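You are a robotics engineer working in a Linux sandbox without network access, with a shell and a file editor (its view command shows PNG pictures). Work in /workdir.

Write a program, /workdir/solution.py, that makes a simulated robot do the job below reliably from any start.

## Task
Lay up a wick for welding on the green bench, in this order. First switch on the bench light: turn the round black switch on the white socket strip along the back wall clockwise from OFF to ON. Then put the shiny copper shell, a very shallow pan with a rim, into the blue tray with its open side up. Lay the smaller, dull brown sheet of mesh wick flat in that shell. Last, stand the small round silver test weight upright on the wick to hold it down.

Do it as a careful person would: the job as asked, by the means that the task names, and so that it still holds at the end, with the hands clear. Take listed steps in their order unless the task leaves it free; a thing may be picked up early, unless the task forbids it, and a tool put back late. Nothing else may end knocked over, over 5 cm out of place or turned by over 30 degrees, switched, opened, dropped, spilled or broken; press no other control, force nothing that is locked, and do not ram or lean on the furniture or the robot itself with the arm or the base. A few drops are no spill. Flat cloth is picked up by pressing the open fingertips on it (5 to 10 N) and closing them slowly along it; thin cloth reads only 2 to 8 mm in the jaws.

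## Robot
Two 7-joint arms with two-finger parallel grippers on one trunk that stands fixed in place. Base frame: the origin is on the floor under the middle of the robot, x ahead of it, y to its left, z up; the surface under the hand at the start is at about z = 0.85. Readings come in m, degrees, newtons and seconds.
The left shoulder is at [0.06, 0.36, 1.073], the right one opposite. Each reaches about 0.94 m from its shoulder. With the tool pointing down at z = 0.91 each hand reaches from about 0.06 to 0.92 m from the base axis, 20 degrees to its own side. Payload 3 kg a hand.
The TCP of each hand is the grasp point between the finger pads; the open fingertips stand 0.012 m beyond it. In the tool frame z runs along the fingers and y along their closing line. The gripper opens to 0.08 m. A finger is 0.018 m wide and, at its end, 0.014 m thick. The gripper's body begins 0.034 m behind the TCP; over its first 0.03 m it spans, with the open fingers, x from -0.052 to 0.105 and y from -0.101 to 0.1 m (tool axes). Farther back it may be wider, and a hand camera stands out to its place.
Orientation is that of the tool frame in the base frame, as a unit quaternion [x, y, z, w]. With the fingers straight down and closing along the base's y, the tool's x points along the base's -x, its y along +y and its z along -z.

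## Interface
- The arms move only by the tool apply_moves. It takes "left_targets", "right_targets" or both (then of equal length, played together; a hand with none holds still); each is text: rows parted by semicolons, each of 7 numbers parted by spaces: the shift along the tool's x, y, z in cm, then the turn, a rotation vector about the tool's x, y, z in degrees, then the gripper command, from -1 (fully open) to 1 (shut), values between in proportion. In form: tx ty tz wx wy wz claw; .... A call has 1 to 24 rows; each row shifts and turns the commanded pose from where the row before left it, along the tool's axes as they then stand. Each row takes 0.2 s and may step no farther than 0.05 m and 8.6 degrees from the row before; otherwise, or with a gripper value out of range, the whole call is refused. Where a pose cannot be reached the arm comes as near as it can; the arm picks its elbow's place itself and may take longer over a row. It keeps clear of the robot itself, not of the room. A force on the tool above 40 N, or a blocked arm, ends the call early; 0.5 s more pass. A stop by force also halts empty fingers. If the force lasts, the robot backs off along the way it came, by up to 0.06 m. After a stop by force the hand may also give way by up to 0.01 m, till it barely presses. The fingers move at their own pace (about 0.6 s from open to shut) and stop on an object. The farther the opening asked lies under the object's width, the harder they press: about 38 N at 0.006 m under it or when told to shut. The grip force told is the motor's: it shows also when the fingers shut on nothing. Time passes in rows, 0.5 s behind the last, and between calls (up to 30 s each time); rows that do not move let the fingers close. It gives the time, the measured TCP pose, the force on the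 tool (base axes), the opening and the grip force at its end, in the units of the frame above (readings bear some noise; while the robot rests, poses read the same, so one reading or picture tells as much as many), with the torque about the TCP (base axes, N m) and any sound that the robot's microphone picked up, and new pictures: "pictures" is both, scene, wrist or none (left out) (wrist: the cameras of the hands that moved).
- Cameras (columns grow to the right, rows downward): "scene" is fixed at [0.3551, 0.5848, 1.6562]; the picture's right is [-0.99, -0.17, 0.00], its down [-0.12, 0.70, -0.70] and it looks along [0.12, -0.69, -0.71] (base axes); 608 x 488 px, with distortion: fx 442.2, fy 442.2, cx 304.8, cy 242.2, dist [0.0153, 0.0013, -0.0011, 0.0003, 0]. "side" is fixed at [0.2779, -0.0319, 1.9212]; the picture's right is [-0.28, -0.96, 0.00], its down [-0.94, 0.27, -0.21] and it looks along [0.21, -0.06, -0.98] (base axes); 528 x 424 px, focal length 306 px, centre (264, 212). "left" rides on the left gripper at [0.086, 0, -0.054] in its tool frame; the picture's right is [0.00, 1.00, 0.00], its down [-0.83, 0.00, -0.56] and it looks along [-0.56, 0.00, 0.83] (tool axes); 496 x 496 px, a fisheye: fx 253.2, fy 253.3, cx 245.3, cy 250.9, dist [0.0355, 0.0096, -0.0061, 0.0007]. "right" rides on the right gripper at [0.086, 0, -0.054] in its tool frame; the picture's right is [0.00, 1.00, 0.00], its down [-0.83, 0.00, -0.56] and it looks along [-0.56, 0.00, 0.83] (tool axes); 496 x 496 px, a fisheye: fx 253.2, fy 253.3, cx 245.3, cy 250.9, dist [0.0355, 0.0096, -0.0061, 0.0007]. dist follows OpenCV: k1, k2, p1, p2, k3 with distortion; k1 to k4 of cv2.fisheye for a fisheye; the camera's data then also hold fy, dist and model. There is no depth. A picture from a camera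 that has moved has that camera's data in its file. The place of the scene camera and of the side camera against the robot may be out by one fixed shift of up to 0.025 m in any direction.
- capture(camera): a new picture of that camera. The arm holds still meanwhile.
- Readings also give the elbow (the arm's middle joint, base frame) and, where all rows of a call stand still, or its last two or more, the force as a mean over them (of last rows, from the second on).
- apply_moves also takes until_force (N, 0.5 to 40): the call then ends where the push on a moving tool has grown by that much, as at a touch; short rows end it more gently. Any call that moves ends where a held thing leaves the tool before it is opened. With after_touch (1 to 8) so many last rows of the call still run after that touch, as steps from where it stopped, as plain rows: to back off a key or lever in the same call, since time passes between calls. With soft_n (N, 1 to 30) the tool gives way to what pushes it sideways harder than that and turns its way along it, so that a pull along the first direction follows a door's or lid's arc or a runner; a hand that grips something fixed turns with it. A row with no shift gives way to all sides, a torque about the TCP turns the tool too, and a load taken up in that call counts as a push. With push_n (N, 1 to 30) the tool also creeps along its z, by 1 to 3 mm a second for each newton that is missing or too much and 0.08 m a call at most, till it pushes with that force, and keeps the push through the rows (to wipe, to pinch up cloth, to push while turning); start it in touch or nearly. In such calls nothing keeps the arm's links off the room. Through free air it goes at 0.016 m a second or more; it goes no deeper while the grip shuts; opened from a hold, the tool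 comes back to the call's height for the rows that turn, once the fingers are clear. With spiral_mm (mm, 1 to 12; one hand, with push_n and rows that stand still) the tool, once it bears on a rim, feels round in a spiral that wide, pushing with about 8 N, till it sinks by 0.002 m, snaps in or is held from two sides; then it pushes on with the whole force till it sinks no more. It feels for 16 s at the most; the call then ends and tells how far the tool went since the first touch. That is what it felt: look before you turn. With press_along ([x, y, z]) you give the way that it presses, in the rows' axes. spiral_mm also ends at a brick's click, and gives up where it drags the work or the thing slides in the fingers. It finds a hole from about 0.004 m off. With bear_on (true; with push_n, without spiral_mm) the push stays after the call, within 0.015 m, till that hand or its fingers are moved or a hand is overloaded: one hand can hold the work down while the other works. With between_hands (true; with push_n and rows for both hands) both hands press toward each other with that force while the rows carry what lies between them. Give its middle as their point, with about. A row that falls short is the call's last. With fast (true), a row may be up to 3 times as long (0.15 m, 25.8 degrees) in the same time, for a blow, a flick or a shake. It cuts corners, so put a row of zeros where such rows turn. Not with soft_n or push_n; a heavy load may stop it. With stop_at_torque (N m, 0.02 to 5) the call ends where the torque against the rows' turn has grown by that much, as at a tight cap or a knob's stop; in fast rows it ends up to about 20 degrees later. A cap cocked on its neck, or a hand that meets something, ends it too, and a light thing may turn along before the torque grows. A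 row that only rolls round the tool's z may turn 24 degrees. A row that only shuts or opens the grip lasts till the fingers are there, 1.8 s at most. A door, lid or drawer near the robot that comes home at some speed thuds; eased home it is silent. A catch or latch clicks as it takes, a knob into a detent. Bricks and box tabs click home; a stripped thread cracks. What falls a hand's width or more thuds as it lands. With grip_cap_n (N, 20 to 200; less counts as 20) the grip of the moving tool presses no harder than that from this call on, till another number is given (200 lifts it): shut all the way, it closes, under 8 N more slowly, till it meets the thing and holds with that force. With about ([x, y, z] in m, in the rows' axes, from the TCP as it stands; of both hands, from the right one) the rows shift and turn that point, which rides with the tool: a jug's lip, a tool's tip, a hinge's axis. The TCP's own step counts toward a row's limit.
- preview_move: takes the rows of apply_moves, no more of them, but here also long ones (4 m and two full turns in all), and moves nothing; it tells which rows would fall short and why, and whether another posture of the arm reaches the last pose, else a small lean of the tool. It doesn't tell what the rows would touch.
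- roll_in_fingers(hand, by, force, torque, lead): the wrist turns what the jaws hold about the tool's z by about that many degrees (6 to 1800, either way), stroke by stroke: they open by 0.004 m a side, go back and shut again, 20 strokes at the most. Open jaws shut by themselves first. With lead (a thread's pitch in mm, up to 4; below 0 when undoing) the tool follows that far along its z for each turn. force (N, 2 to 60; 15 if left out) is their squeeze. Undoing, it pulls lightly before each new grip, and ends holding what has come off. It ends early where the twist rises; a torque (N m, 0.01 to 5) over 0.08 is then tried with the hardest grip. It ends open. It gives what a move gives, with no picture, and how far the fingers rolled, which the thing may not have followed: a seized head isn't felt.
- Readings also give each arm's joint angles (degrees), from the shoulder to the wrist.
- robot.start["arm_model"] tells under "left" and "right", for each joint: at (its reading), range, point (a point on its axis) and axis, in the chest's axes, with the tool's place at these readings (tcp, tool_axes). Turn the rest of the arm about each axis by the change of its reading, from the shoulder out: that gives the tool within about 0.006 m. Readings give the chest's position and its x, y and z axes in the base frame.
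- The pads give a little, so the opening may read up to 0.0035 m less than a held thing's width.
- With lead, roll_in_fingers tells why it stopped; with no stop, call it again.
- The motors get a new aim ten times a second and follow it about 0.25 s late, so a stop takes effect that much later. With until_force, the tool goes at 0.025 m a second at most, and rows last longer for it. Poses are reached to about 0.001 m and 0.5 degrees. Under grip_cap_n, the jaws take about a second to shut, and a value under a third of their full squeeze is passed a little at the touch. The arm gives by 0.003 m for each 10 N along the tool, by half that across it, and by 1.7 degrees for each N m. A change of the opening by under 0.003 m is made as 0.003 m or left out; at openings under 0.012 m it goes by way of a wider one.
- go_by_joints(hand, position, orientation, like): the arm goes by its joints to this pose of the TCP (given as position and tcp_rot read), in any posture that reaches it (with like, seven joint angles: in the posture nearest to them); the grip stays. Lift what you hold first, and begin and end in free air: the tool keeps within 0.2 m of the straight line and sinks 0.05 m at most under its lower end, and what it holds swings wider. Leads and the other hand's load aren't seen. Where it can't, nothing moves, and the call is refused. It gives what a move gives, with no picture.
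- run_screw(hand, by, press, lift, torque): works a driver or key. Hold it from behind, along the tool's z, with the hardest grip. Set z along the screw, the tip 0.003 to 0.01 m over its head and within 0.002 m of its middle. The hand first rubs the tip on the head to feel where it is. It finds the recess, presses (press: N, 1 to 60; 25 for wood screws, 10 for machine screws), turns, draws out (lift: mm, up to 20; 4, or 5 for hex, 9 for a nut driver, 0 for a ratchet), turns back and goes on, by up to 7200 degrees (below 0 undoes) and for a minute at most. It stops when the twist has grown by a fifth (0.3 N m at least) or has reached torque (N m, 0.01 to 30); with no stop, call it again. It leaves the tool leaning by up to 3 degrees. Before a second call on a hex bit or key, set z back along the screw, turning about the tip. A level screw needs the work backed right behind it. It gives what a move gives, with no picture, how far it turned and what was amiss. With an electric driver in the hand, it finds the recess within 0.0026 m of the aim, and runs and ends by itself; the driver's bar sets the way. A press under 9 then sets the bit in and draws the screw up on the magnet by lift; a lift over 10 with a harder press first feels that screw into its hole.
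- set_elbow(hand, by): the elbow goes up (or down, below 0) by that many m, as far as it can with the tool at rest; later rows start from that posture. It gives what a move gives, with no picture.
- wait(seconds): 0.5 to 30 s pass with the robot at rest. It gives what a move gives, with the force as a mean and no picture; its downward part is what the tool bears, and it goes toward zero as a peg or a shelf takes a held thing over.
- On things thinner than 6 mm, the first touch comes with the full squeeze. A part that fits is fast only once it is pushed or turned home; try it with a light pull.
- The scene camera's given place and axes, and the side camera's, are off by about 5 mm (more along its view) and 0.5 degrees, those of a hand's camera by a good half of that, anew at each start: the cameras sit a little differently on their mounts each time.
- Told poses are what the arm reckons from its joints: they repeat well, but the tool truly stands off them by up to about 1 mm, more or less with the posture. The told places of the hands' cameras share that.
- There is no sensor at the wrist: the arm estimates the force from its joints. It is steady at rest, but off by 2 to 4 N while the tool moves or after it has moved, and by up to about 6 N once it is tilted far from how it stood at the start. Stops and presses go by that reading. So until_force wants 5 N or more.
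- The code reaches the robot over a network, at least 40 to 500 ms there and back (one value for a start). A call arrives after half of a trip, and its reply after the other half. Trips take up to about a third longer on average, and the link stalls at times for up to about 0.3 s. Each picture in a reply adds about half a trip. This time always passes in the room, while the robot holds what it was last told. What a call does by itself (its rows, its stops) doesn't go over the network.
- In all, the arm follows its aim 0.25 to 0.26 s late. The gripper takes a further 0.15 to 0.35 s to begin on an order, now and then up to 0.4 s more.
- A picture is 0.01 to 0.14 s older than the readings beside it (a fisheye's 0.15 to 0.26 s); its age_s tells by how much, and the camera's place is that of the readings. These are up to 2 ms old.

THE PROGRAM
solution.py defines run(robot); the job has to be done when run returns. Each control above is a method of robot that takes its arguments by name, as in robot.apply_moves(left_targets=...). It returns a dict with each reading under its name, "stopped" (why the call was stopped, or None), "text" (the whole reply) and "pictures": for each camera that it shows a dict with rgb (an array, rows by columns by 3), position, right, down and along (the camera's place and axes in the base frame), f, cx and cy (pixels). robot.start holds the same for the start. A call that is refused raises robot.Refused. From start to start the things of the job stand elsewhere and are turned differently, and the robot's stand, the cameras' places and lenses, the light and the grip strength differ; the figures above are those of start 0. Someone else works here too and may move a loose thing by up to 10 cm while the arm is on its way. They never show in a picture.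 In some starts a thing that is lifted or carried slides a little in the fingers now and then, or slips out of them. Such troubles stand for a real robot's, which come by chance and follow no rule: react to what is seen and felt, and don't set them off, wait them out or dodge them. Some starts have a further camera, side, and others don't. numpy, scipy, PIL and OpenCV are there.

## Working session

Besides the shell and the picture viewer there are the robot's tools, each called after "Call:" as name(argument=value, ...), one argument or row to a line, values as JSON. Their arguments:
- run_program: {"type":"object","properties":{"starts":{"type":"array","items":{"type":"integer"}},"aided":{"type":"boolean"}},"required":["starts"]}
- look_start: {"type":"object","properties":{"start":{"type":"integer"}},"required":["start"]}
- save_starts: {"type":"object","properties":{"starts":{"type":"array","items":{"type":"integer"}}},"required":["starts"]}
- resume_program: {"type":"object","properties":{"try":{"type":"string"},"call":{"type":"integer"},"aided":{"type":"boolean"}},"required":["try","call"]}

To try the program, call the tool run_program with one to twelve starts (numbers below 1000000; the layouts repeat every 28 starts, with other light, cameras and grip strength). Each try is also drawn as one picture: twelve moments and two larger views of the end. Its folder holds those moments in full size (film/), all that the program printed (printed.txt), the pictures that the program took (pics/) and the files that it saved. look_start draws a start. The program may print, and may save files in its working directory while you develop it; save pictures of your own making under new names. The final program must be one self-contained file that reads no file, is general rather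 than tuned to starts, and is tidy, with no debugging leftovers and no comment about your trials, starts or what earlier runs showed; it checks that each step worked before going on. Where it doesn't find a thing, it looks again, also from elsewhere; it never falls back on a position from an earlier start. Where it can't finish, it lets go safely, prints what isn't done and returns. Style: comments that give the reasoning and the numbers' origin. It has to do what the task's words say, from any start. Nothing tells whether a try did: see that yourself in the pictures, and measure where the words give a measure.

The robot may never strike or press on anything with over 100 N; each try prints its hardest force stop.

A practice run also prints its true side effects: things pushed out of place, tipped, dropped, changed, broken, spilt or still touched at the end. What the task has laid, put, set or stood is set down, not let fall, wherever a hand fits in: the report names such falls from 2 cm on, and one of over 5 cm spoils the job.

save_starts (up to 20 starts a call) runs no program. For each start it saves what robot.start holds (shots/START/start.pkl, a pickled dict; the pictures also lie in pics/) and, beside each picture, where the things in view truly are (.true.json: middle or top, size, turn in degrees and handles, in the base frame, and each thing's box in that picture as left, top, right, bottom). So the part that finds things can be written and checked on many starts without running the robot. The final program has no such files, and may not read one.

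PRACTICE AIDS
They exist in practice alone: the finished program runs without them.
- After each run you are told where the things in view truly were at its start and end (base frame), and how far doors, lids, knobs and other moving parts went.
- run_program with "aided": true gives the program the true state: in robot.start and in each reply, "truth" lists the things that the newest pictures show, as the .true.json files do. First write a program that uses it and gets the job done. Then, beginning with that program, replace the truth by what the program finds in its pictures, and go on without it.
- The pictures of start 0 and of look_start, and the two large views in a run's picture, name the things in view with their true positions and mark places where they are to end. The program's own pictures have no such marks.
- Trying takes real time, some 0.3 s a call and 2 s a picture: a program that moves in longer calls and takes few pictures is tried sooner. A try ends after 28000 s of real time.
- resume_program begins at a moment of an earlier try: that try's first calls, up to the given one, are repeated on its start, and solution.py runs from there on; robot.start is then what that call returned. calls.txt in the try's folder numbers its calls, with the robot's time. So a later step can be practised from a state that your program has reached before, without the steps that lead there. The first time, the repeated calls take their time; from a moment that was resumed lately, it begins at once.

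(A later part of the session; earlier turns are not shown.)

```bash
cd /workdir; ls; wc -l src/*.py; cat src/a_head.py src/b_view.py src/c_knob.py
```

```text
dev
pics
runs
shots
solution.py
src
start0
   43 src/a_head.py
   80 src/b_view.py
   69 src/c_knob.py
  192 src/d_things.py
  127 src/e_arm.py
   88 src/f_switch.py
  111 src/g_bench.py
  261 src/h_job.py
   16 src/z_collect.py
   12 src/z_dbg.py
  999 total
"""Lay up a wick for welding: light on, shell into the tray, wick into the shell, weight on the wick.

Everything is found with the two wrist cameras. Each thing is measured again right before it is gripped or
covered, and each step is checked in a new picture before the next one begins. Lengths are in metres, angles
in degrees, places in the robot's base frame.
"""
import itertools
from dataclasses import dataclass, replace

import cv2
import numpy as np
from scipy import ndimage
from scipy.optimize import least_squares
from scipy.spatial.transform import Rotation

BENCH = 0.850  # height of the bench top
TIP = 0.012  # the fingertips stand this far beyond the TCP
OPEN = 0.080  # full opening of the jaws
UP = np.array([0.0, 0.0, 1.0])


class Trouble(Exception):
    """A step has gone wrong, or can't be done as planned."""


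def turn(axis, degrees):
    return Rotation.from_euler(axis, degrees, degrees=True).as_matrix()


def stance(yaw, pitch=90.0, roll=0.0):
    """Tool axes with the fingers `pitch` below the level, heading `yaw`, rolled clockwise by `roll`."""
    return turn("z", yaw) @ turn("y", pitch - 90) @ np.diag([-1.0, 1.0, -1.0]) @ turn("z", roll)


def wrap(degrees, period=360.0):
    return (degrees + period / 2) % period - period / 2


def disc(radius):
    span = np.arange(-int(radius), int(radius) + 1)
    return (np.hypot(*np.meshgrid(span, span)) <= radius).astype(np.uint8)


# ---------------------------------------------------------------------------------------------- pictures

# Outline of one black finger pad with the jaws fully open, in pixels from the picture's centre, for a camera
# that sits exactly as drawn. The other pad is its mirror image. The pads' middles are 0.09 m apart.
PAD_OUTLINE = np.array([(116.4, 66.9), (95.8, 69.1), (93.4, 73.6), (94.0, 77.4), (90.0, 82.1), (88.8, 87.6),
                        (89.2, 95.4), (90.6, 100.1), (94.6, 104.1), (93.1, 109.4), (97.1, 121.0), (114.5, 119.5),
                        (129.5, 95.2), (119.4, 70.4)])
PAD_MIDDLE = np.array([107.0, 94.0])
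PAD_SPAN = 0.09
GRIPPER_BODY = np.s_[455:480, 200:300]  # plain grey, at the bottom of every wrist picture


class View:
    """One picture of a wrist camera, with its fisheye model."""

    def __init__(self, picture, mount_error=(0, 0, 0)):
        self.rgb = picture["rgb"].astype(np.float32)
        self.axes = np.array([picture["right"], picture["down"], picture["along"]], float).T
        self.origin = picture["position"] + self.axes @ mount_error
        self.focal = np.array([picture["f"], picture["fy"]])
        self.centre = np.array([picture["cx"], picture["cy"]])
        self.lens = [*picture["dist"][::-1], 1.0]

    def project(self, points):
        local = (points - self.origin) @ self.axes
        off_axis = np.linalg.norm(local[..., :2], axis=-1) + 1e-12
        angle = np.arctan2(off_axis, local[..., 2])
        scale = angle * np.polyval(self.lens, angle ** 2) / off_axis
        return local[..., :2] * scale[..., None] * self.focal + self.centre

    def ray(self, pixel):
        flat = (pixel - self.centre) / self.focal
        angle = bent = np.linalg.norm(flat) + 1e-12
        for _ in range(6):
            angle = bent / np.polyval(self.lens, angle ** 2)
        return self.axes @ np.append(flat / bent * np.sin(angle), np.cos(angle))

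    def sample(self, image, points):
        """The values of an image of this view at a grid of points in the room."""
        pixels = self.project(points).astype(np.float32)
        return cv2.remap(image, pixels, None, cv2.INTER_LINEAR, borderValue=np.nan)

    def tints(self):
        """Red and blue against green, as logarithms: shade leaves them alone, a colour cast only shifts them."""
        level = np.log(cv2.GaussianBlur(self.rgb, (0, 0), 0.6) + 8)
        return level[..., [0, 2]] - level[..., [1]]

    def find_mount_error(self):
        """How far the camera sits off its told place, in its own axes, judged by where the open pads appear."""
        grey = self.rgb.mean(axis=2)
        body = np.median(grey[GRIPPER_BODY])
        light = np.clip(grey / body, 0.2, 0.5).astype(np.float32)
        zoom, half, search = 4, 34, 24  # the search covers 10 mm, about four times the usual error
        pad = np.zeros((2 * half * zoom + 1,) * 2, np.uint8)
        cv2.fillPoly(pad, [np.round((PAD_OUTLINE - PAD_MIDDLE + half) * zoom).astype(np.int32)], 1)
        inner = pad - cv2.erode(pad, disc(4 * zoom))
        outer = cv2.dilate(pad, disc(4 * zoom)) - pad
        template = (outer / outer.sum() - inner / inner.sum()).astype(np.float32)
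        span = np.arange(-(half + search) * zoom, (half + search) * zoom + 1) / zoom
        told, seen = [], []
        for mirror in ([-1, 1], [1, 1]):
            grid = self.centre + mirror * (PAD_MIDDLE + np.stack(np.meshgrid(span, span), axis=-1))
            patch = cv2.remap(light, grid.astype(np.float32), None, cv2.INTER_LINEAR)
            _, contrast, _, best = cv2.minMaxLoc(cv2.matchTemplate(patch, template, cv2.TM_CCORR))
            if contrast < 0.17:  # of 0.3 at best: the pad stands against something as dark as itself
                return None
            for rays, offset in ((told, 0), (seen, np.array(best) / zoom - search)):
                ray = self.ray(self.centre + mirror * (PAD_MIDDLE + offset)) @ self.axes
                rays.append(ray / ray[2])
        told, seen = ((a + b) / 2 * PAD_SPAN / (b[0] - a[0]) for a, b in (told, seen))
        return told - seen


def crossing(lines):
    """The point nearest to all lines (origin, direction), and how far the farthest of them passes from it."""
    across = [np.eye(3) - np.outer(direction, direction) for _, direction in lines]
    point = np.linalg.lstsq(sum(across), sum(a @ origin for a, (origin, _) in zip(across, lines)), rcond=None)[0]
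    return point, max(np.linalg.norm(a @ (point - origin)) for a, (origin, _) in zip(across, lines))


# ---------------------------------------------------------------------------------------------- the switch, seen

KNOB_RADIUS = 0.0175
KNOB_FRONT = 0.026  # the bar of the knob stands this far proud of the socket strip
KNOB_BODY = 0.010  # and its round body, whose outline is seen, this far on average


def knob_candidates(view):
    """Lines of sight to round black spots on a bright ground, each with its angular radius and roundness."""
    grey = cv2.GaussianBlur(view.rgb.mean(axis=2), (0, 0), 0.7)
    ground = cv2.morphologyEx(grey, cv2.MORPH_CLOSE, disc(17))
    dark = (grey < 0.45 * ground) & (ground > 0.4 * np.percentile(grey, 98))
    found = []
    for outline in cv2.findContours(dark.astype(np.uint8), cv2.RETR_EXTERNAL, cv2.CHAIN_APPROX_NONE)[0]:
        middle, radius = cv2.minEnclosingCircle(outline)
        roundness = cv2.contourArea(cv2.convexHull(outline)) / (np.pi * radius ** 2 + 1e-9)
        if radius > 4 and roundness > 0.55:  # the black plug on the strip hangs together with its cord
            found.append(((view.origin, view.ray(np.array(middle))), radius / view.focal[0], roundness))
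    return found


def find_knobs(views):
    """Places on the back wall where two views agree on a spot of the knob's size, the roundest first."""
    found = []
    for first, second in itertools.combinations([knob_candidates(view) for view in views], 2):
        for pair in itertools.product(first, second):
            point, miss = crossing([line for line, _, _ in pair])
            radii = [angle * np.linalg.norm(point - line[0]) for line, angle, _ in pair]
            on_wall = 0.75 < point[0] < 1.15 and abs(point[1]) < 0.45 and 0.1 < point[2] - BENCH < 0.35
            if on_wall and miss < 0.006 and all(0.75 < radius / KNOB_RADIUS < 1.4 for radius in radii):
                found.append((sum(roundness for _, _, roundness in pair), point + [KNOB_BODY, 0, 0]))
    return [point for _, point in sorted(found, key=lambda item: -item[0])]


def read_knob(view, foot):
    """Reads a close view of the knob whose foot on the strip is about at `foot`.

    Gives the lines of sight to the middle of its body and to its white pointer, and the pointer's slant:
    about -45 at OFF (up and left), +45 at ON.
    """
    step, half = 0.0004, 110
    span = np.arange(-half, half + 1) * step
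    right, down = np.meshgrid(span, span)
    wall = foot + np.stack([np.full_like(right, -KNOB_BODY), -right, -down], axis=-1)
    grey = view.sample(view.rgb, wall).mean(axis=2)
    dark = cv2.morphologyEx((grey < 0.45 * np.percentile(grey, 80)).astype(np.uint8), cv2.MORPH_OPEN, disc(5))
    outlines = cv2.findContours(dark, cv2.RETR_EXTERNAL, cv2.CHAIN_APPROX_NONE)[0]
    shape = np.zeros_like(dark)
    if outlines:  # the pointer cuts a notch into the outline, which the hull closes
        cv2.fillConvexPoly(shape, cv2.convexHull(max(outlines, key=cv2.contourArea)), 1)
    body = cv2.morphologyEx(shape, cv2.MORPH_OPEN, disc(0.85 * KNOB_RADIUS / step))
    if not 0.7 < body.sum() * step ** 2 / (np.pi * KNOB_RADIUS ** 2) < 1.5:
        raise Trouble("no round knob in the close view")
    marks = cv2.morphologyEx(grey, cv2.MORPH_TOPHAT, disc(8)) * shape
    labels, count = ndimage.label(marks > 0.5 * marks.max())
    best = None
    for label in range(1, count + 1):
        mark = marks * (labels == label)
        spread = np.cov([right.ravel(), -down.ravel()], aweights=mark.ravel(), bias=True)
        variances, directions = np.linalg.eigh(spread)
        width, length = np.sqrt(12 * np.abs(variances))
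        if 0.008 < length < 0.017 and 0.0015 < width < 0.005 and (best is None or mark.sum() > best[0].sum()):
            best = mark, wrap(np.degrees(np.arctan2(*directions[:, 1])), 180)
    if best is None:
        raise Trouble("no pointer on the knob")
    sights = [np.average(wall.reshape(-1, 3), axis=0, weights=w.ravel()) - view.origin for w in (body, best[0])]
    return [(view.origin, sight / np.linalg.norm(sight)) for sight in sights], best[1]
```

```bash
cd /workdir; cat src/d_things.py src/e_arm.py
```

```text
# ---------------------------------------------------------------------------------------------- the things, seen

@dataclass(frozen=True, eq=False)
class Thing:
    """A loose thing as a box. `place` is the middle of its underside, `yaw` the heading of its long side."""
    name: str
    colour: str
    length: float
    width: float
    height: float
    corner: float = 0.0  # radius of its upright edges
    place: np.ndarray = None
    yaw: float = 0.0
    pitch: float = 0.0

    @property
    def axes(self):
        return turn("z", self.yaw) @ turn("y", self.pitch)

    def outside(self, points):
        """How far points lie outside its footprint; negative inside."""
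        beyond = np.abs((points - self.place) @ self.axes[:, :2]) - [self.length / 2, self.width / 2] + self.corner
        return np.linalg.norm(np.maximum(beyond, 0), axis=-1) + np.minimum(beyond.max(axis=-1), 0) - self.corner

    def distance(self, points):
        """How far points lie beside or above it; negative inside."""
        beside, above = self.outside(points), points[..., 2] - self.place[2] - self.height
        return np.hypot(np.maximum(beside, 0), np.maximum(above, 0)) + np.minimum(np.maximum(beside, above), 0)

    def outline(self):
        """Points round its underside."""
        along = np.linspace(-1, 1, 9)
        ring = [(a, b, 0) for end in (-1, 1) for t in along for a, b in ((end, t), (t, end))]
        return self.place + (np.array(ring) * [self.length / 2, self.width / 2, 0]) @ self.axes.T


# Shell and wick both range from dark brown to white glare with the light, so their sizes tell them apart.
SHELL = Thing("shell", "copper", 0.090, 0.070, 0.0035)
WICK = Thing("wick", "copper", 0.076, 0.056, 0.0013)
TRAY = Thing("tray", "blue", 0.220, 0.160, 0.028)
WEIGHT = Thing("weight", "grey", 0.029, 0.029, 0.044, 0.0145)
TRAY_FLOOR = BENCH + 0.004
TRAY_WALL = 0.006
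WEIGHT_KNOB_RADIUS = 0.0102
WEIGHT_SHOULDER = 0.027  # height of the bright edge of the weight's body


def box_corners(low, high):
    return np.array(list(itertools.product(*zip(low, high))))


class BenchView(View):
    """A view of the bench, with a map for each colour: 1 where it is, 0 where not, NaN where the hand hides it."""

    def __init__(self, picture, arm):
        super().__init__(picture, arm.mount_error)
        if arm.tints is None:  # the camera's first view of the bench, from high up, gives its colour cast
            tints, middle = self.tints(), plan_grid((0.3, -0.3), (0.55, 0.2), 0.005, BENCH)
            arm.tints = np.median(tints[GRIPPER_BODY], axis=(0, 1)), np.nanmedian(self.sample(tints, middle), axis=(0, 1))
        grey, mat = arm.tints
        self.red, blue = np.moveaxis(self.tints() - grey, 2, 0)
        self.green = grey[0] - mat[0]  # about 0.33; copper lies about 0.45 to the other side of grey
        white = self.rgb[..., :2].min(axis=2) > 240  # glare on either metal
        maps = {"copper": np.maximum(0.5 + (self.red - 0.03) / 0.3, white),
                "blue": 0.5 + (blue - 0.22) / 0.25,
                "grey": np.maximum(np.minimum(2 + 2.5 * self.red / self.green, 2.5 - 8 * np.maximum(self.red, blue)), white)}
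        hidden = self.hidden_by(arm)
        self.maps = {name: np.where(hidden, np.nan, np.clip(m, 0, 1)).astype(np.float32) for name, m in maps.items()}

    def hidden_by(self, arm):
        """The pixels taken up by the fingers, the gripper's body and the black outside the lens's circle."""
        hidden = np.ones(self.rgb.shape[:2], np.uint8)
        cv2.circle(hidden, np.round(self.centre).astype(int).tolist(), 272, 0, -1)
        gap = arm.width / 2
        parts = [box_corners([-0.010, gap - 0.001, -0.012], [0.011, gap + 0.016, 0.013]),
                 np.vstack([box_corners([-0.011, gap + 0.004, -0.012], [0.012, gap + 0.018, -0.008]),
                            box_corners([-0.011, gap + 0.010, -0.036], [0.015, gap + 0.040, -0.026])])]
        for part, mirror in itertools.product(parts, ([1, 1, 1], [1, -1, 1])):
            pixels = self.project(arm.position + (part * mirror) @ arm.axes.T)
            cv2.fillConvexPoly(hidden, cv2.convexHull(np.round(pixels).astype(np.int32)), 1)
        across = np.linspace(-0.2, 0.2, 41)
        edge = self.project(arm.position + np.outer(across, arm.axes[:, 1]) + arm.axes @ [0.026, 0, -0.035])
        cv2.fillPoly(hidden, [np.round([*edge, (700, 700), (-200, 700)]).astype(np.int32)], 1)
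        return hidden > 0

    def hide(self, thing):
        """Counts what a held thing covers as hidden."""
        corners = self.project(np.vstack([thing.outline(), thing.outline() + thing.height * UP]))
        cover = cv2.fillConvexPoly(np.zeros(self.rgb.shape[:2], np.uint8), cv2.convexHull(corners.astype(np.int32)), 1)
        for values in self.maps.values():
            values[cv2.dilate(cover, disc(5)) > 0] = np.nan


def plan_grid(low, high, step, height):
    x, y = np.meshgrid(np.arange(low[0], high[0], step), np.arange(low[1], high[1], step))
    return np.stack([x, y, np.full_like(x, height)], axis=-1)


def band(depth, inner, outer):
    """Template that answers 1 to a colour that fills `inner` inside an outline and none of `outer` outside it."""
    inside, outside = (-inner[1] < depth) & (depth < -inner[0]), (outer[0] < depth) & (depth < outer[1])
    return (inside / inside.sum() - outside / outside.sum()).astype(np.float32)


def search_outline(view, kind, low, high, foot, allowed):
    """The pose between the corners `low` and `high` that fits a flat box best, with its score of up to 1."""
    step = 0.002 if kind.length < 0.1 else 0.004
    reach = np.hypot(kind.length, kind.width) / 2 + 5 * step
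    grid = plan_grid(np.subtract(low, reach), np.add(high, reach), step, foot + 0.7 * kind.height)
    seen = np.nan_to_num(view.sample(view.maps[kind.colour], grid), nan=0.5)
    span = np.arange(-int(reach / step), int(reach / step) + 1) * step
    x, y = np.meshgrid(span, span)
    barred = ~allowed(grid)
    best, best_score = None, -np.inf
    for yaw in range(0, 180, 5):
        cos, sin = np.cos(np.radians(yaw)), np.sin(np.radians(yaw))
        depth = np.maximum(abs(x * cos + y * sin) - kind.length / 2, abs(y * cos - x * sin) - kind.width / 2) / step
        score = cv2.filter2D(seen, -1, band(depth, (0.5, 3), (1, 3.5)), borderType=cv2.BORDER_REPLICATE) - barred
        cell = np.unravel_index(score.argmax(), score.shape)
        if score[cell] > best_score:
            best, best_score = replace(kind, place=np.append(grid[cell][:2], foot), yaw=float(yaw)), score[cell]
    return best, best_score


def fit_outline(view, thing, slack, in_air=False):
    """Fits a flat box to its colour's edges, which may be `slack` off. Gives it and the share of each side seen.

    The sides come in the order +x, -x, +y, -y of the box. A thing `in_air` gets its height and pitch too.
    """
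    half = np.array([thing.length, thing.width, 0]) / 2
    normals = np.repeat([[1.0, 0, 0], [-1, 0, 0], [0, 1, 0], [0, -1, 0]], 20, axis=0)
    tangents = np.cross(UP, normals)
    spots = normals * half + tangents * (half - 0.008) * np.tile(np.linspace(-1, 1, 20), 4)[:, None]  # not the corners

    def posed(change):
        x, y, yaw, z, pitch = (*change, 0, 0)[:5]
        return replace(thing, place=thing.place + np.array([x, y, z]) / 1000, yaw=thing.yaw + yaw, pitch=thing.pitch + pitch)

    for reach in (slack, slack / 2, slack / 3):
        outward = normals @ thing.axes.T
        # A wall that faces the camera ends the outline at its foot, any other at its top.
        faces_camera = np.sum((view.origin - thing.place - spots @ thing.axes.T) * outward, axis=1) > 0
        rim = spots + np.outer(~faces_camera, UP * thing.height)
        offsets = np.linspace(-reach, reach, 41)
        probes = (thing.place + rim @ thing.axes.T)[:, None] + offsets[:, None] * outward[:, None]
        level = view.sample(view.maps[thing.colour], probes) - 0.5
        falls = (level[:, :-1] > 0) & (level[:, 1:] <= 0)
        found = np.flatnonzero(falls.any(axis=1))
        if len(found) < 12:
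            return thing, np.zeros(4)
        index = np.where(falls, np.abs(offsets[:-1]), np.inf).argmin(axis=1)[found]
        share = level[found, index] / (level[found, index] - level[found, index + 1])
        sights = probes[found, index] + share[:, None] * (probes[found, index + 1] - probes[found, index]) - view.origin

        def misses(change):  # in mm, between each line of sight and its side
            trial = posed(change)
            across = np.cross(sights, tangents[found] @ trial.axes.T)
            gaps = np.sum((trial.place + rim[found] @ trial.axes.T - view.origin) * across, axis=1)
            return np.append(1000 * gaps / np.linalg.norm(across, axis=1), 0.05 * change)

        pixel = 1000 * np.linalg.norm(thing.place - view.origin) / view.focal[0]
        fit = least_squares(misses, np.zeros(5 if in_air else 3), loss="soft_l1", f_scale=0.5 * pixel)
        thing = posed(fit.x)
    agree = found[np.abs(fit.fun[:len(found)]) < 0.5 + 1.2 * pixel]
    return thing, np.bincount(agree // 20, minlength=4) / 20


def search_weight(view, low, high, foot, allowed):
    """The likeliest place of the upright weight, with its score of up to 1.

    Its sides mirror whatever it stands on. Only the top of its knob and its shoulder look grey.
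    """
    step = 0.001
    span = np.arange(-22, 23) * step
    radius = np.hypot(*np.meshgrid(span, span))
    layers = np.dstack([view.red / view.green / 0.6, np.log(view.rgb.mean(axis=2) + 8) / 0.45]).astype(np.float32)
    score = 0
    for height, edge, inner, outer, share in ((WEIGHT.height, WEIGHT_KNOB_RADIUS, (0.5, 11), (5.5, 10), 0.6),
                                              (WEIGHT_SHOULDER, WEIGHT.width / 2, (0.5, 4), (0.5, 4.5), 0.4)):
        grid = plan_grid(np.subtract(low, 0.03), np.add(high, 0.03), step, foot + height)
        # Glare makes the mat look grey too, so a spot also has to stand out from the 7 cm around it.
        odd = 0
        for layer in cv2.split(np.nan_to_num(view.sample(layers, grid))):
            coded = np.clip(60 + 14 * layer, 0, 255).astype(np.uint8)
            odd = np.hypot(odd, (coded.astype(np.float32) - cv2.medianBlur(coded, 71)) / 14)
        seen = np.nan_to_num(view.sample(view.maps["grey"], grid) * np.minimum(odd, 1), nan=0.2)
        score += share * cv2.filter2D(seen, -1, band((radius - edge) / step, inner, outer))
    score -= ~allowed(grid)
    cell = np.unravel_index(score.argmax(), score.shape)
    return replace(WEIGHT, place=np.append(grid[cell][:2], foot)), score[cell]


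# ---------------------------------------------------------------------------------------------- the arms

class Arm:
    """One arm with its gripper and wrist camera."""

    def __init__(self, robot, side):
        self.robot, self.side = robot, side
        self.sign = 1 if side == "right" else -1  # the left arm's joints count as the mirror image
        self.shoulder = np.array(robot.start["chest position"]) + [0.06, -0.36 * self.sign, 0]
        self.claw = -1.0
        self.mount_error, self.mount_samples = np.zeros(3), []
        self.tints = None
        self.read(robot.start)
        self.calibrate(robot.start["pictures"][side])

    def read(self, reply):
        self.position = np.array(reply[self.side + "_position"])
        self.axes = Rotation.from_quat(reply[self.side + "_tcp_rot"]).as_matrix()
        self.width = reply[self.side + "_gripper_width"]
        return reply

    def calibrate(self, picture):
        """The camera sits up to 6 mm off its told place. The first few pictures with open jaws tell how."""
        if self.width > OPEN - 0.0005 and len(self.mount_samples) < 7:
            error = View(picture).find_mount_error()
            if error is not None:
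                self.mount_samples.append(error)
                self.mount_error = np.median(self.mount_samples, axis=0)

    def picture(self):
        """A picture after a still row: pictures are 0.2 s old, and the arm must have been at rest by then."""
        picture = self.play([[0] * 6], pictures="wrist")["pictures"][self.side]
        self.calibrate(picture)
        return picture

    def view(self):
        picture = self.picture()
        return View(picture, self.mount_error)

    def bench_view(self):
        return BenchView(self.picture(), self)

    def bearing(self, place):
        return np.degrees(np.arctan2(place[1] - self.shoulder[1], place[0] - self.shoulder[0]))

    def reach(self, place):
        return np.linalg.norm((place - self.shoulder)[..., :2], axis=-1)

    def unwind(self, yaw, place):
        """Of the equal headings of the downward hand, the one in the middle turn of the last joint's range."""
        middle = self.bearing(place) + 45 * self.sign
        return middle + wrap(yaw - middle)

    def strain(self, place, yaw):
        """How awkward a downward pose is, from 0 to about 1; infinite where the arm can't take it."""
        twist = self.sign * (self.unwind(yaw, place) - self.bearing(place))
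        if not (0.17 < self.reach(place) < 0.79 and -103 < twist < 193):  # the last joint spans -119 to 209
            return np.inf
        return abs(twist) / 300 + (abs(self.reach(place) - 0.47) / 0.4) ** 2

    @property
    def yaw(self):
        return self.unwind(np.degrees(np.arctan2(-self.axes[0, 1], self.axes[1, 1])), self.position)

    def play(self, rows, **options):
        """Plays rows of shift (m) and turn (degrees), 24 to a call, until they end or a call is stopped."""
        lines = [" ".join(f"{value:.4f}" for value in (*np.multiply(row[:3], 100), *row[3:], self.claw)) for row in rows]
        for first in range(0, len(lines), 24):
            options[self.side + "_targets"] = "; ".join(lines[first:first + 24])
            reply = self.read(self.robot.apply_moves(**options))
            if reply["stopped"]:
                break
        return reply

    def glide(self, position, axes=None, step=0.03, **options):
        """Moves the TCP along a straight line, by `step` a row."""
        shift = np.asarray(position) - self.position
        spin = Rotation.from_matrix(self.axes.T @ (self.axes if axes is None else axes)).as_rotvec(degrees=True)
        count = int(max(np.linalg.norm(shift) / step, np.linalg.norm(spin) / 8)) + 1
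        frames = self.axes @ Rotation.from_rotvec(np.outer(np.arange(count) / count, spin), degrees=True).as_matrix()
        return self.play([[*shift @ frame / count, *spin / count] for frame in frames], **options)

    def jump(self, position, axes, like):
        """Goes through free air by the joints, ending in the posture nearest to `like`."""
        try:
            reply = self.robot.go_by_joints(hand=self.side, position=np.asarray(position, float).tolist(),
                                            orientation=Rotation.from_matrix(axes).as_quat().tolist(),
                                            like=np.asarray(like, float).tolist())
        except self.robot.Refused as refusal:
            raise Trouble(f"the {self.side} arm can't get there: {refusal}") from None
        if self.read(reply)["stopped"]:
            raise Trouble(f"the {self.side} arm was stopped: {reply['stopped']}")

    def hover(self, place, yaw, height=1.12):
        """Comes over a place, fingers down and elbow up, high above the welder's box."""
        bearing = self.sign * self.bearing(place)
        like = [bearing, -20, 0, 130, 0, 70, bearing - self.sign * self.unwind(yaw, place)]
        self.jump([place[0], place[1], height], stance(yaw), like)

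    def park(self):
        self.hover(self.shoulder + [0.3, -0.04 * self.sign, 0], 0, 1.22)

    def go(self, position, yaw, step=0.03, **options):
        """Glides to a downward pose and makes sure that it got there."""
        for _ in range(2):
            reply = self.glide(position, stance(yaw), step, **options)
            if not reply["stopped"] and np.linalg.norm(self.position - position) < 0.003:
                return
        raise Trouble(f"the {self.side} hand didn't get where it was sent: {reply['stopped']}")

    def touch_down(self, height):
        """Lowers the TCP gently till something bears it, at about `height`. Gives how much higher that was."""
        target, axes = np.append(self.position[:2], height - 0.004), stance(self.yaw)
        for _ in range(2):  # a stop that comes early may be the force estimate's noise
            if not self.glide(target, axes, step=0.0007, until_force=5)["stopped"] or self.position[2] < height + 0.0015:
                break
        return self.position[2] - height

    def open(self, width=OPEN):
        self.claw = 1 - 2 * width / OPEN
        self.play([[0] * 6])

    def shut(self, force):
        self.claw = 1.0
        self.play([[0] * 6], grip_cap_n=force)
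```

```bash
cd /workdir; cat src/f_switch.py src/g_bench.py
```

```text
# ---------------------------------------------------------------------------------------------- the switch, turned

# How each hand comes at the knob: pitch, yaw, roll, and a posture in which the wrist passes 2 cm or more
# from the welder's box. The left wrist can only make the quarter turn with its camera on top.
KNOB_STANCES = {"left": (12, -10, 180, [38, 72, -52, 48, -35, -10, -93]),
                "right": (20, -6, 0, [50, 82, -75, 50, 50, 15, 25])}
CAMERA_IN_TOOL = np.array([0.086, 0.0, -0.054])


def inspect_knob(arm, foot, offset):
    """Reads the knob with the camera at `offset` from its foot, looking from under the fingers."""
    *_, roll, like = KNOB_STANCES[arm.side]
    axes = stance(-6, 25)
    arm.jump(foot + offset - axes @ CAMERA_IN_TOOL, axes, [*like[:6], like[6] + roll])
    return read_knob(arm.view(), foot)


def measure_knob(arm, foot):
    """The knob's foot on the strip and its pointer's slant, from three close views."""
    pointers = []
    for offset in ([-0.26, 0, 0.07], [-0.19, 0.06, 0.02], [-0.17, 0, 0]):
        ((origin, sight), pointer), slant = inspect_knob(arm, foot, offset)
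        pointers.append(pointer)
        if len(pointers) == 3:  # the pointer gives the depth, the view along the axis gives the middle
            point, miss = crossing(pointers)
            if miss > 0.002:
                raise Trouble("the views of the pointer don't agree")
            foot = point + [KNOB_FRONT, 0, 0]
        foot = origin + sight * (foot[0] - KNOB_BODY - origin[0]) / sight[0] + [KNOB_BODY, 0, 0]
    return foot, slant


def turn_knob(arm, foot, slant):
    """Grips the knob's bar, 9 mm thick, and turns it from `slant` clockwise to its stop at ON."""
    pitch, yaw, roll, like = KNOB_STANCES[arm.side]
    forward = stance(yaw, pitch)[:, 2]
    grip = foot + [0.008 - KNOB_FRONT, 0, 0] - TIP * forward  # fingertips 8 mm down the bar, 6 short of the body

    def stand_off(back, up, twist):
        arm.jump(grip - back * forward + up * UP, stance(yaw, pitch, roll + twist),
                 [*like[:6], like[6] + arm.sign * twist])

    arm.open(0.026)
    stand_off(0.06, 0.04, slant)
    stand_off(0.02, 0, slant)
    arm.glide(grip, stance(yaw, pitch, roll + slant), step=0.002, until_force=8)
    try:
        if (grip - arm.position) @ forward > 0.006:
            raise Trouble("the fingers didn't get over the knob's bar")
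        arm.shut(20)
        if not 0.005 < arm.width < 0.014:
            raise Trouble("the jaws didn't close on the knob's bar")
        sweep = 49 - slant  # 4 degrees past ON make up for the give of pads and wrist
        arm.play([[0, 0, 0, 0, 0, sweep / 24]] * 24, stop_at_torque=0.9)
    finally:
        arm.open(0.026)
        arm.glide(arm.position - 0.015 * forward + 0.003 * UP, step=0.005)
        arm.glide(arm.position - 0.02 * forward + 0.04 * UP, step=0.01)
        stand_off(0.07, 0.06, 0)


def switch_on(arms):
    """Finds the light switch and turns it on. Gives its foot on the strip."""
    views = []
    for x, y, z in ((0.55, 0.17, 1.25), (0.60, 0.24, 1.20), (0.48, 0.14, 1.30)):
        for arm in arms:
            arm.jump([x, -arm.sign * y, z], stance(arm.sign * 12, 50), [20, -10, 10, 120, 0, 35, 20])
            views.append(arm.view())
        for foot in find_knobs(views)[:2]:
            # The left arm keeps farther from the welder, so it does the work wherever it reaches.
            arm, other = arms if np.linalg.norm(foot - arms[0].shoulder) < 0.968 else arms[::-1]
            other.park()
            try:
                for _ in range(3):
                    foot, slant = measure_knob(arm, foot)
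                    if slant < 35:
                        turn_knob(arm, foot, slant)
                        _, slant = inspect_knob(arm, foot, [-0.17, 0, 0])
                    if slant > 35:
                        return foot
            except Trouble as trouble:
                print("At the switch:", trouble)
            finally:
                arm.open()
                arm.jump([0.55, -arm.sign * 0.2, 1.25], stance(0, 70), [20, -10, 10, 120, 0, 55, 20])
    raise Trouble("the light switch could not be turned on")


# ---------------------------------------------------------------------------------------------- the bench

# The spot welder is bolted to the bench, so it stands in a fixed place from the light switch:
# name, x from, x to, y from, y to (all from the switch's foot), height above the bench.
WELDER = [("box", -0.381, -0.138, -0.311, -0.089, 0.157), ("power knob", -0.410, -0.380, -0.220, -0.180, 0.080),
          ("feet", -0.381, -0.138, -0.335, -0.062, 0.005), ("base plate", -0.390, -0.140, -0.520, -0.340, 0.050),
          ("head", -0.340, -0.140, -0.500, -0.380, 0.280), ("lever", -0.290, -0.230, -0.510, -0.460, 0.450)]
MAT_LOW, MAT_HIGH = np.array([-0.718, -0.60]), np.array([-0.22, 0.32])  # front and left edge, and as far as is searched
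ROOMY = 0.012  # more room than this is worth no detour
CARRY = BENCH + TRAY.height + 0.012  # a carried thing's underside passes this high, just over the tray's rim


def hand_points(width):
    """Points on the underside of the gripper, in tool axes, with the jaws at `width`."""
    profile = np.array([(0, TIP), (0.014, TIP), (0.016, -0.008), (0.040, -0.032)])  # outwards and up along a finger
    profile = np.vstack([np.linspace(a, b, 6) for a, b in zip(profile, profile[1:])])
    fingers = [(x, side * (width / 2 + out), z) for x in (-0.010, 0.010) for side in (-1, 1) for out, z in profile]
    body = [(x, y, -0.034) for x in np.linspace(-0.03, 0.03, 5) for y in np.linspace(-0.101, 0.101, 15)]
    camera = [(x, y, -0.034) for x in (-0.052, 0.045, 0.06, 0.075, 0.09, 0.105) for y in (-0.02, 0, 0.02)]
    return np.array(fingers + body + camera)


class Bench:
    """What stands where on the bench, as last seen."""

    def __init__(self, switch):
        self.low, self.high = switch[:2] + MAT_LOW, switch[:2] + MAT_HIGH
        self.welder = [Thing(name, "", x1 - x0, y1 - y0, height,
                             place=np.array([switch[0] + (x0 + x1) / 2, switch[1] + (y0 + y1) / 2, BENCH]))
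                       for name, x0, x1, y0, y1, height in WELDER]
        self.things = {}

    def on_mat(self, points):
        inside = np.all((self.low < points[..., :2]) & (points[..., :2] < self.high), axis=-1)
        return inside & np.all([part.outside(points) > 0.012 for part in self.welder], axis=0)

    def in_tray(self, points):
        return self.things["tray"].outside(points) < -TRAY_WALL / 2

    def obstacles(self, *apart):
        """Everything but the named things, with the tray as its four walls."""
        found = self.welder + [thing for name, thing in self.things.items() if name not in (*apart, "tray")]
        tray = self.things["tray"]
        for side in (-1, 1):
            found += [replace(tray, length=TRAY_WALL, place=tray.place + tray.axes[:, 0] * side * (tray.length - TRAY_WALL) / 2),
                      replace(tray, width=TRAY_WALL, place=tray.place + tray.axes[:, 1] * side * (tray.width - TRAY_WALL) / 2)]
        return found

    def room(self, poses, points, *apart):
        """The least room that tool points have in any of these downward poses (x, y, z, yaw)."""
        poses = np.atleast_2d(poses)
        cloud = poses[:, None, :3] + points @ (turn("z", poses[:, 3]) @ stance(0)).transpose(0, 2, 1)
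        # The welder is known to a few millimetres only, and its knob must not be brushed.
        return min(thing.distance(cloud).min() - 0.005 * (thing in self.welder) for thing in self.obstacles(*apart))

    def find(self, view, kind, near=None, foot=None):
        """Searches a view for a thing, within 12 cm of `near` or all over the mat. Gives it, or None, and its score."""
        low, high = (self.low, self.high) if near is None else (near[:2] - 0.12, near[:2] + 0.12)
        if kind is WEIGHT:
            thing, score = search_weight(view, low, high, foot or BENCH, self.on_mat)
            return (thing if score > 0.5 else None), score
        thing, score = search_outline(view, kind, low, high, foot or BENCH, self.on_mat)
        if foot is None and kind is not TRAY and "tray" in self.things and self.in_tray(thing.place):
            return self.find(view, kind, thing.place, TRAY_FLOOR)
        thing, sides = fit_outline(view, thing, 0.018 if kind is TRAY else 0.006)
        # A wick's outline fits two sides of the shell, so a true find needs a third.
        return (thing if score > 0.68 and np.sort(sides)[1] > 0.3 else None), score

    def update(self, view, kind):
        """Looks for a known thing about where it was. Tells whether it was seen."""
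        thing, _ = self.find(view, kind, self.things[kind.name].place)
        if thing:
            self.things[kind.name] = thing
        return thing is not None

    def survey(self, arms, kinds):
        """Finds these things anew from high up, looking from more places for as long as one is missing."""
        missing = list(kinds)
        for x, y, height, yaw in ((0.38, 0.20, 1.12, 0), (0.33, 0.33, 1.10, 25), (0.47, 0.17, 1.10, -15), (0.40, 0.27, 1.22, 50)):
            views = []
            for arm in arms:
                arm.hover([x, -arm.sign * y], arm.sign * yaw, height)
                views.append(arm.bench_view())
            for kind in list(missing):
                found = [(score, thing) for thing, score in (self.find(view, kind) for view in views) if thing]
                if found:
                    self.things[kind.name] = max(found, key=lambda item: item[0])[1]
                    missing.remove(kind)
            if not missing:
                return
        raise Trouble("not found: " + ", ".join(kind.name for kind in missing))

    def route(self, start, end, points, *apart):
        """Level poses from `start` to `end` that keep clear; the hand turns at a place on the way."""
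        stops = [start[:3], end[:3], *plan_grid(self.low + 0.06, self.high, 0.06, start[2]).reshape(-1, 3)]
        stops.sort(key=lambda stop: np.linalg.norm(stop - start[:3]) + np.linalg.norm(stop - end[:3]))
        best, best_room = None, 0.002
        for stop in stops[:40]:
            corners = np.array([start, [*stop, start[3]], [*stop, (start[3] + end[3]) / 2], [*stop, end[3]], end])
            poses = np.vstack([np.linspace(a, b, 2 + int(np.abs((b - a) / [0.015, 0.015, 0.015, 9]).max()))
                               for a, b in zip(corners, corners[1:])])
            room = min(self.room(poses, points, *apart), 0.01)
            if room > best_room + 0.001:
                best, best_room = corners[1:], room
            if best_room > 0.009:
                break
        if best is None:
            raise Trouble("no clear way across the bench")
        return best
```

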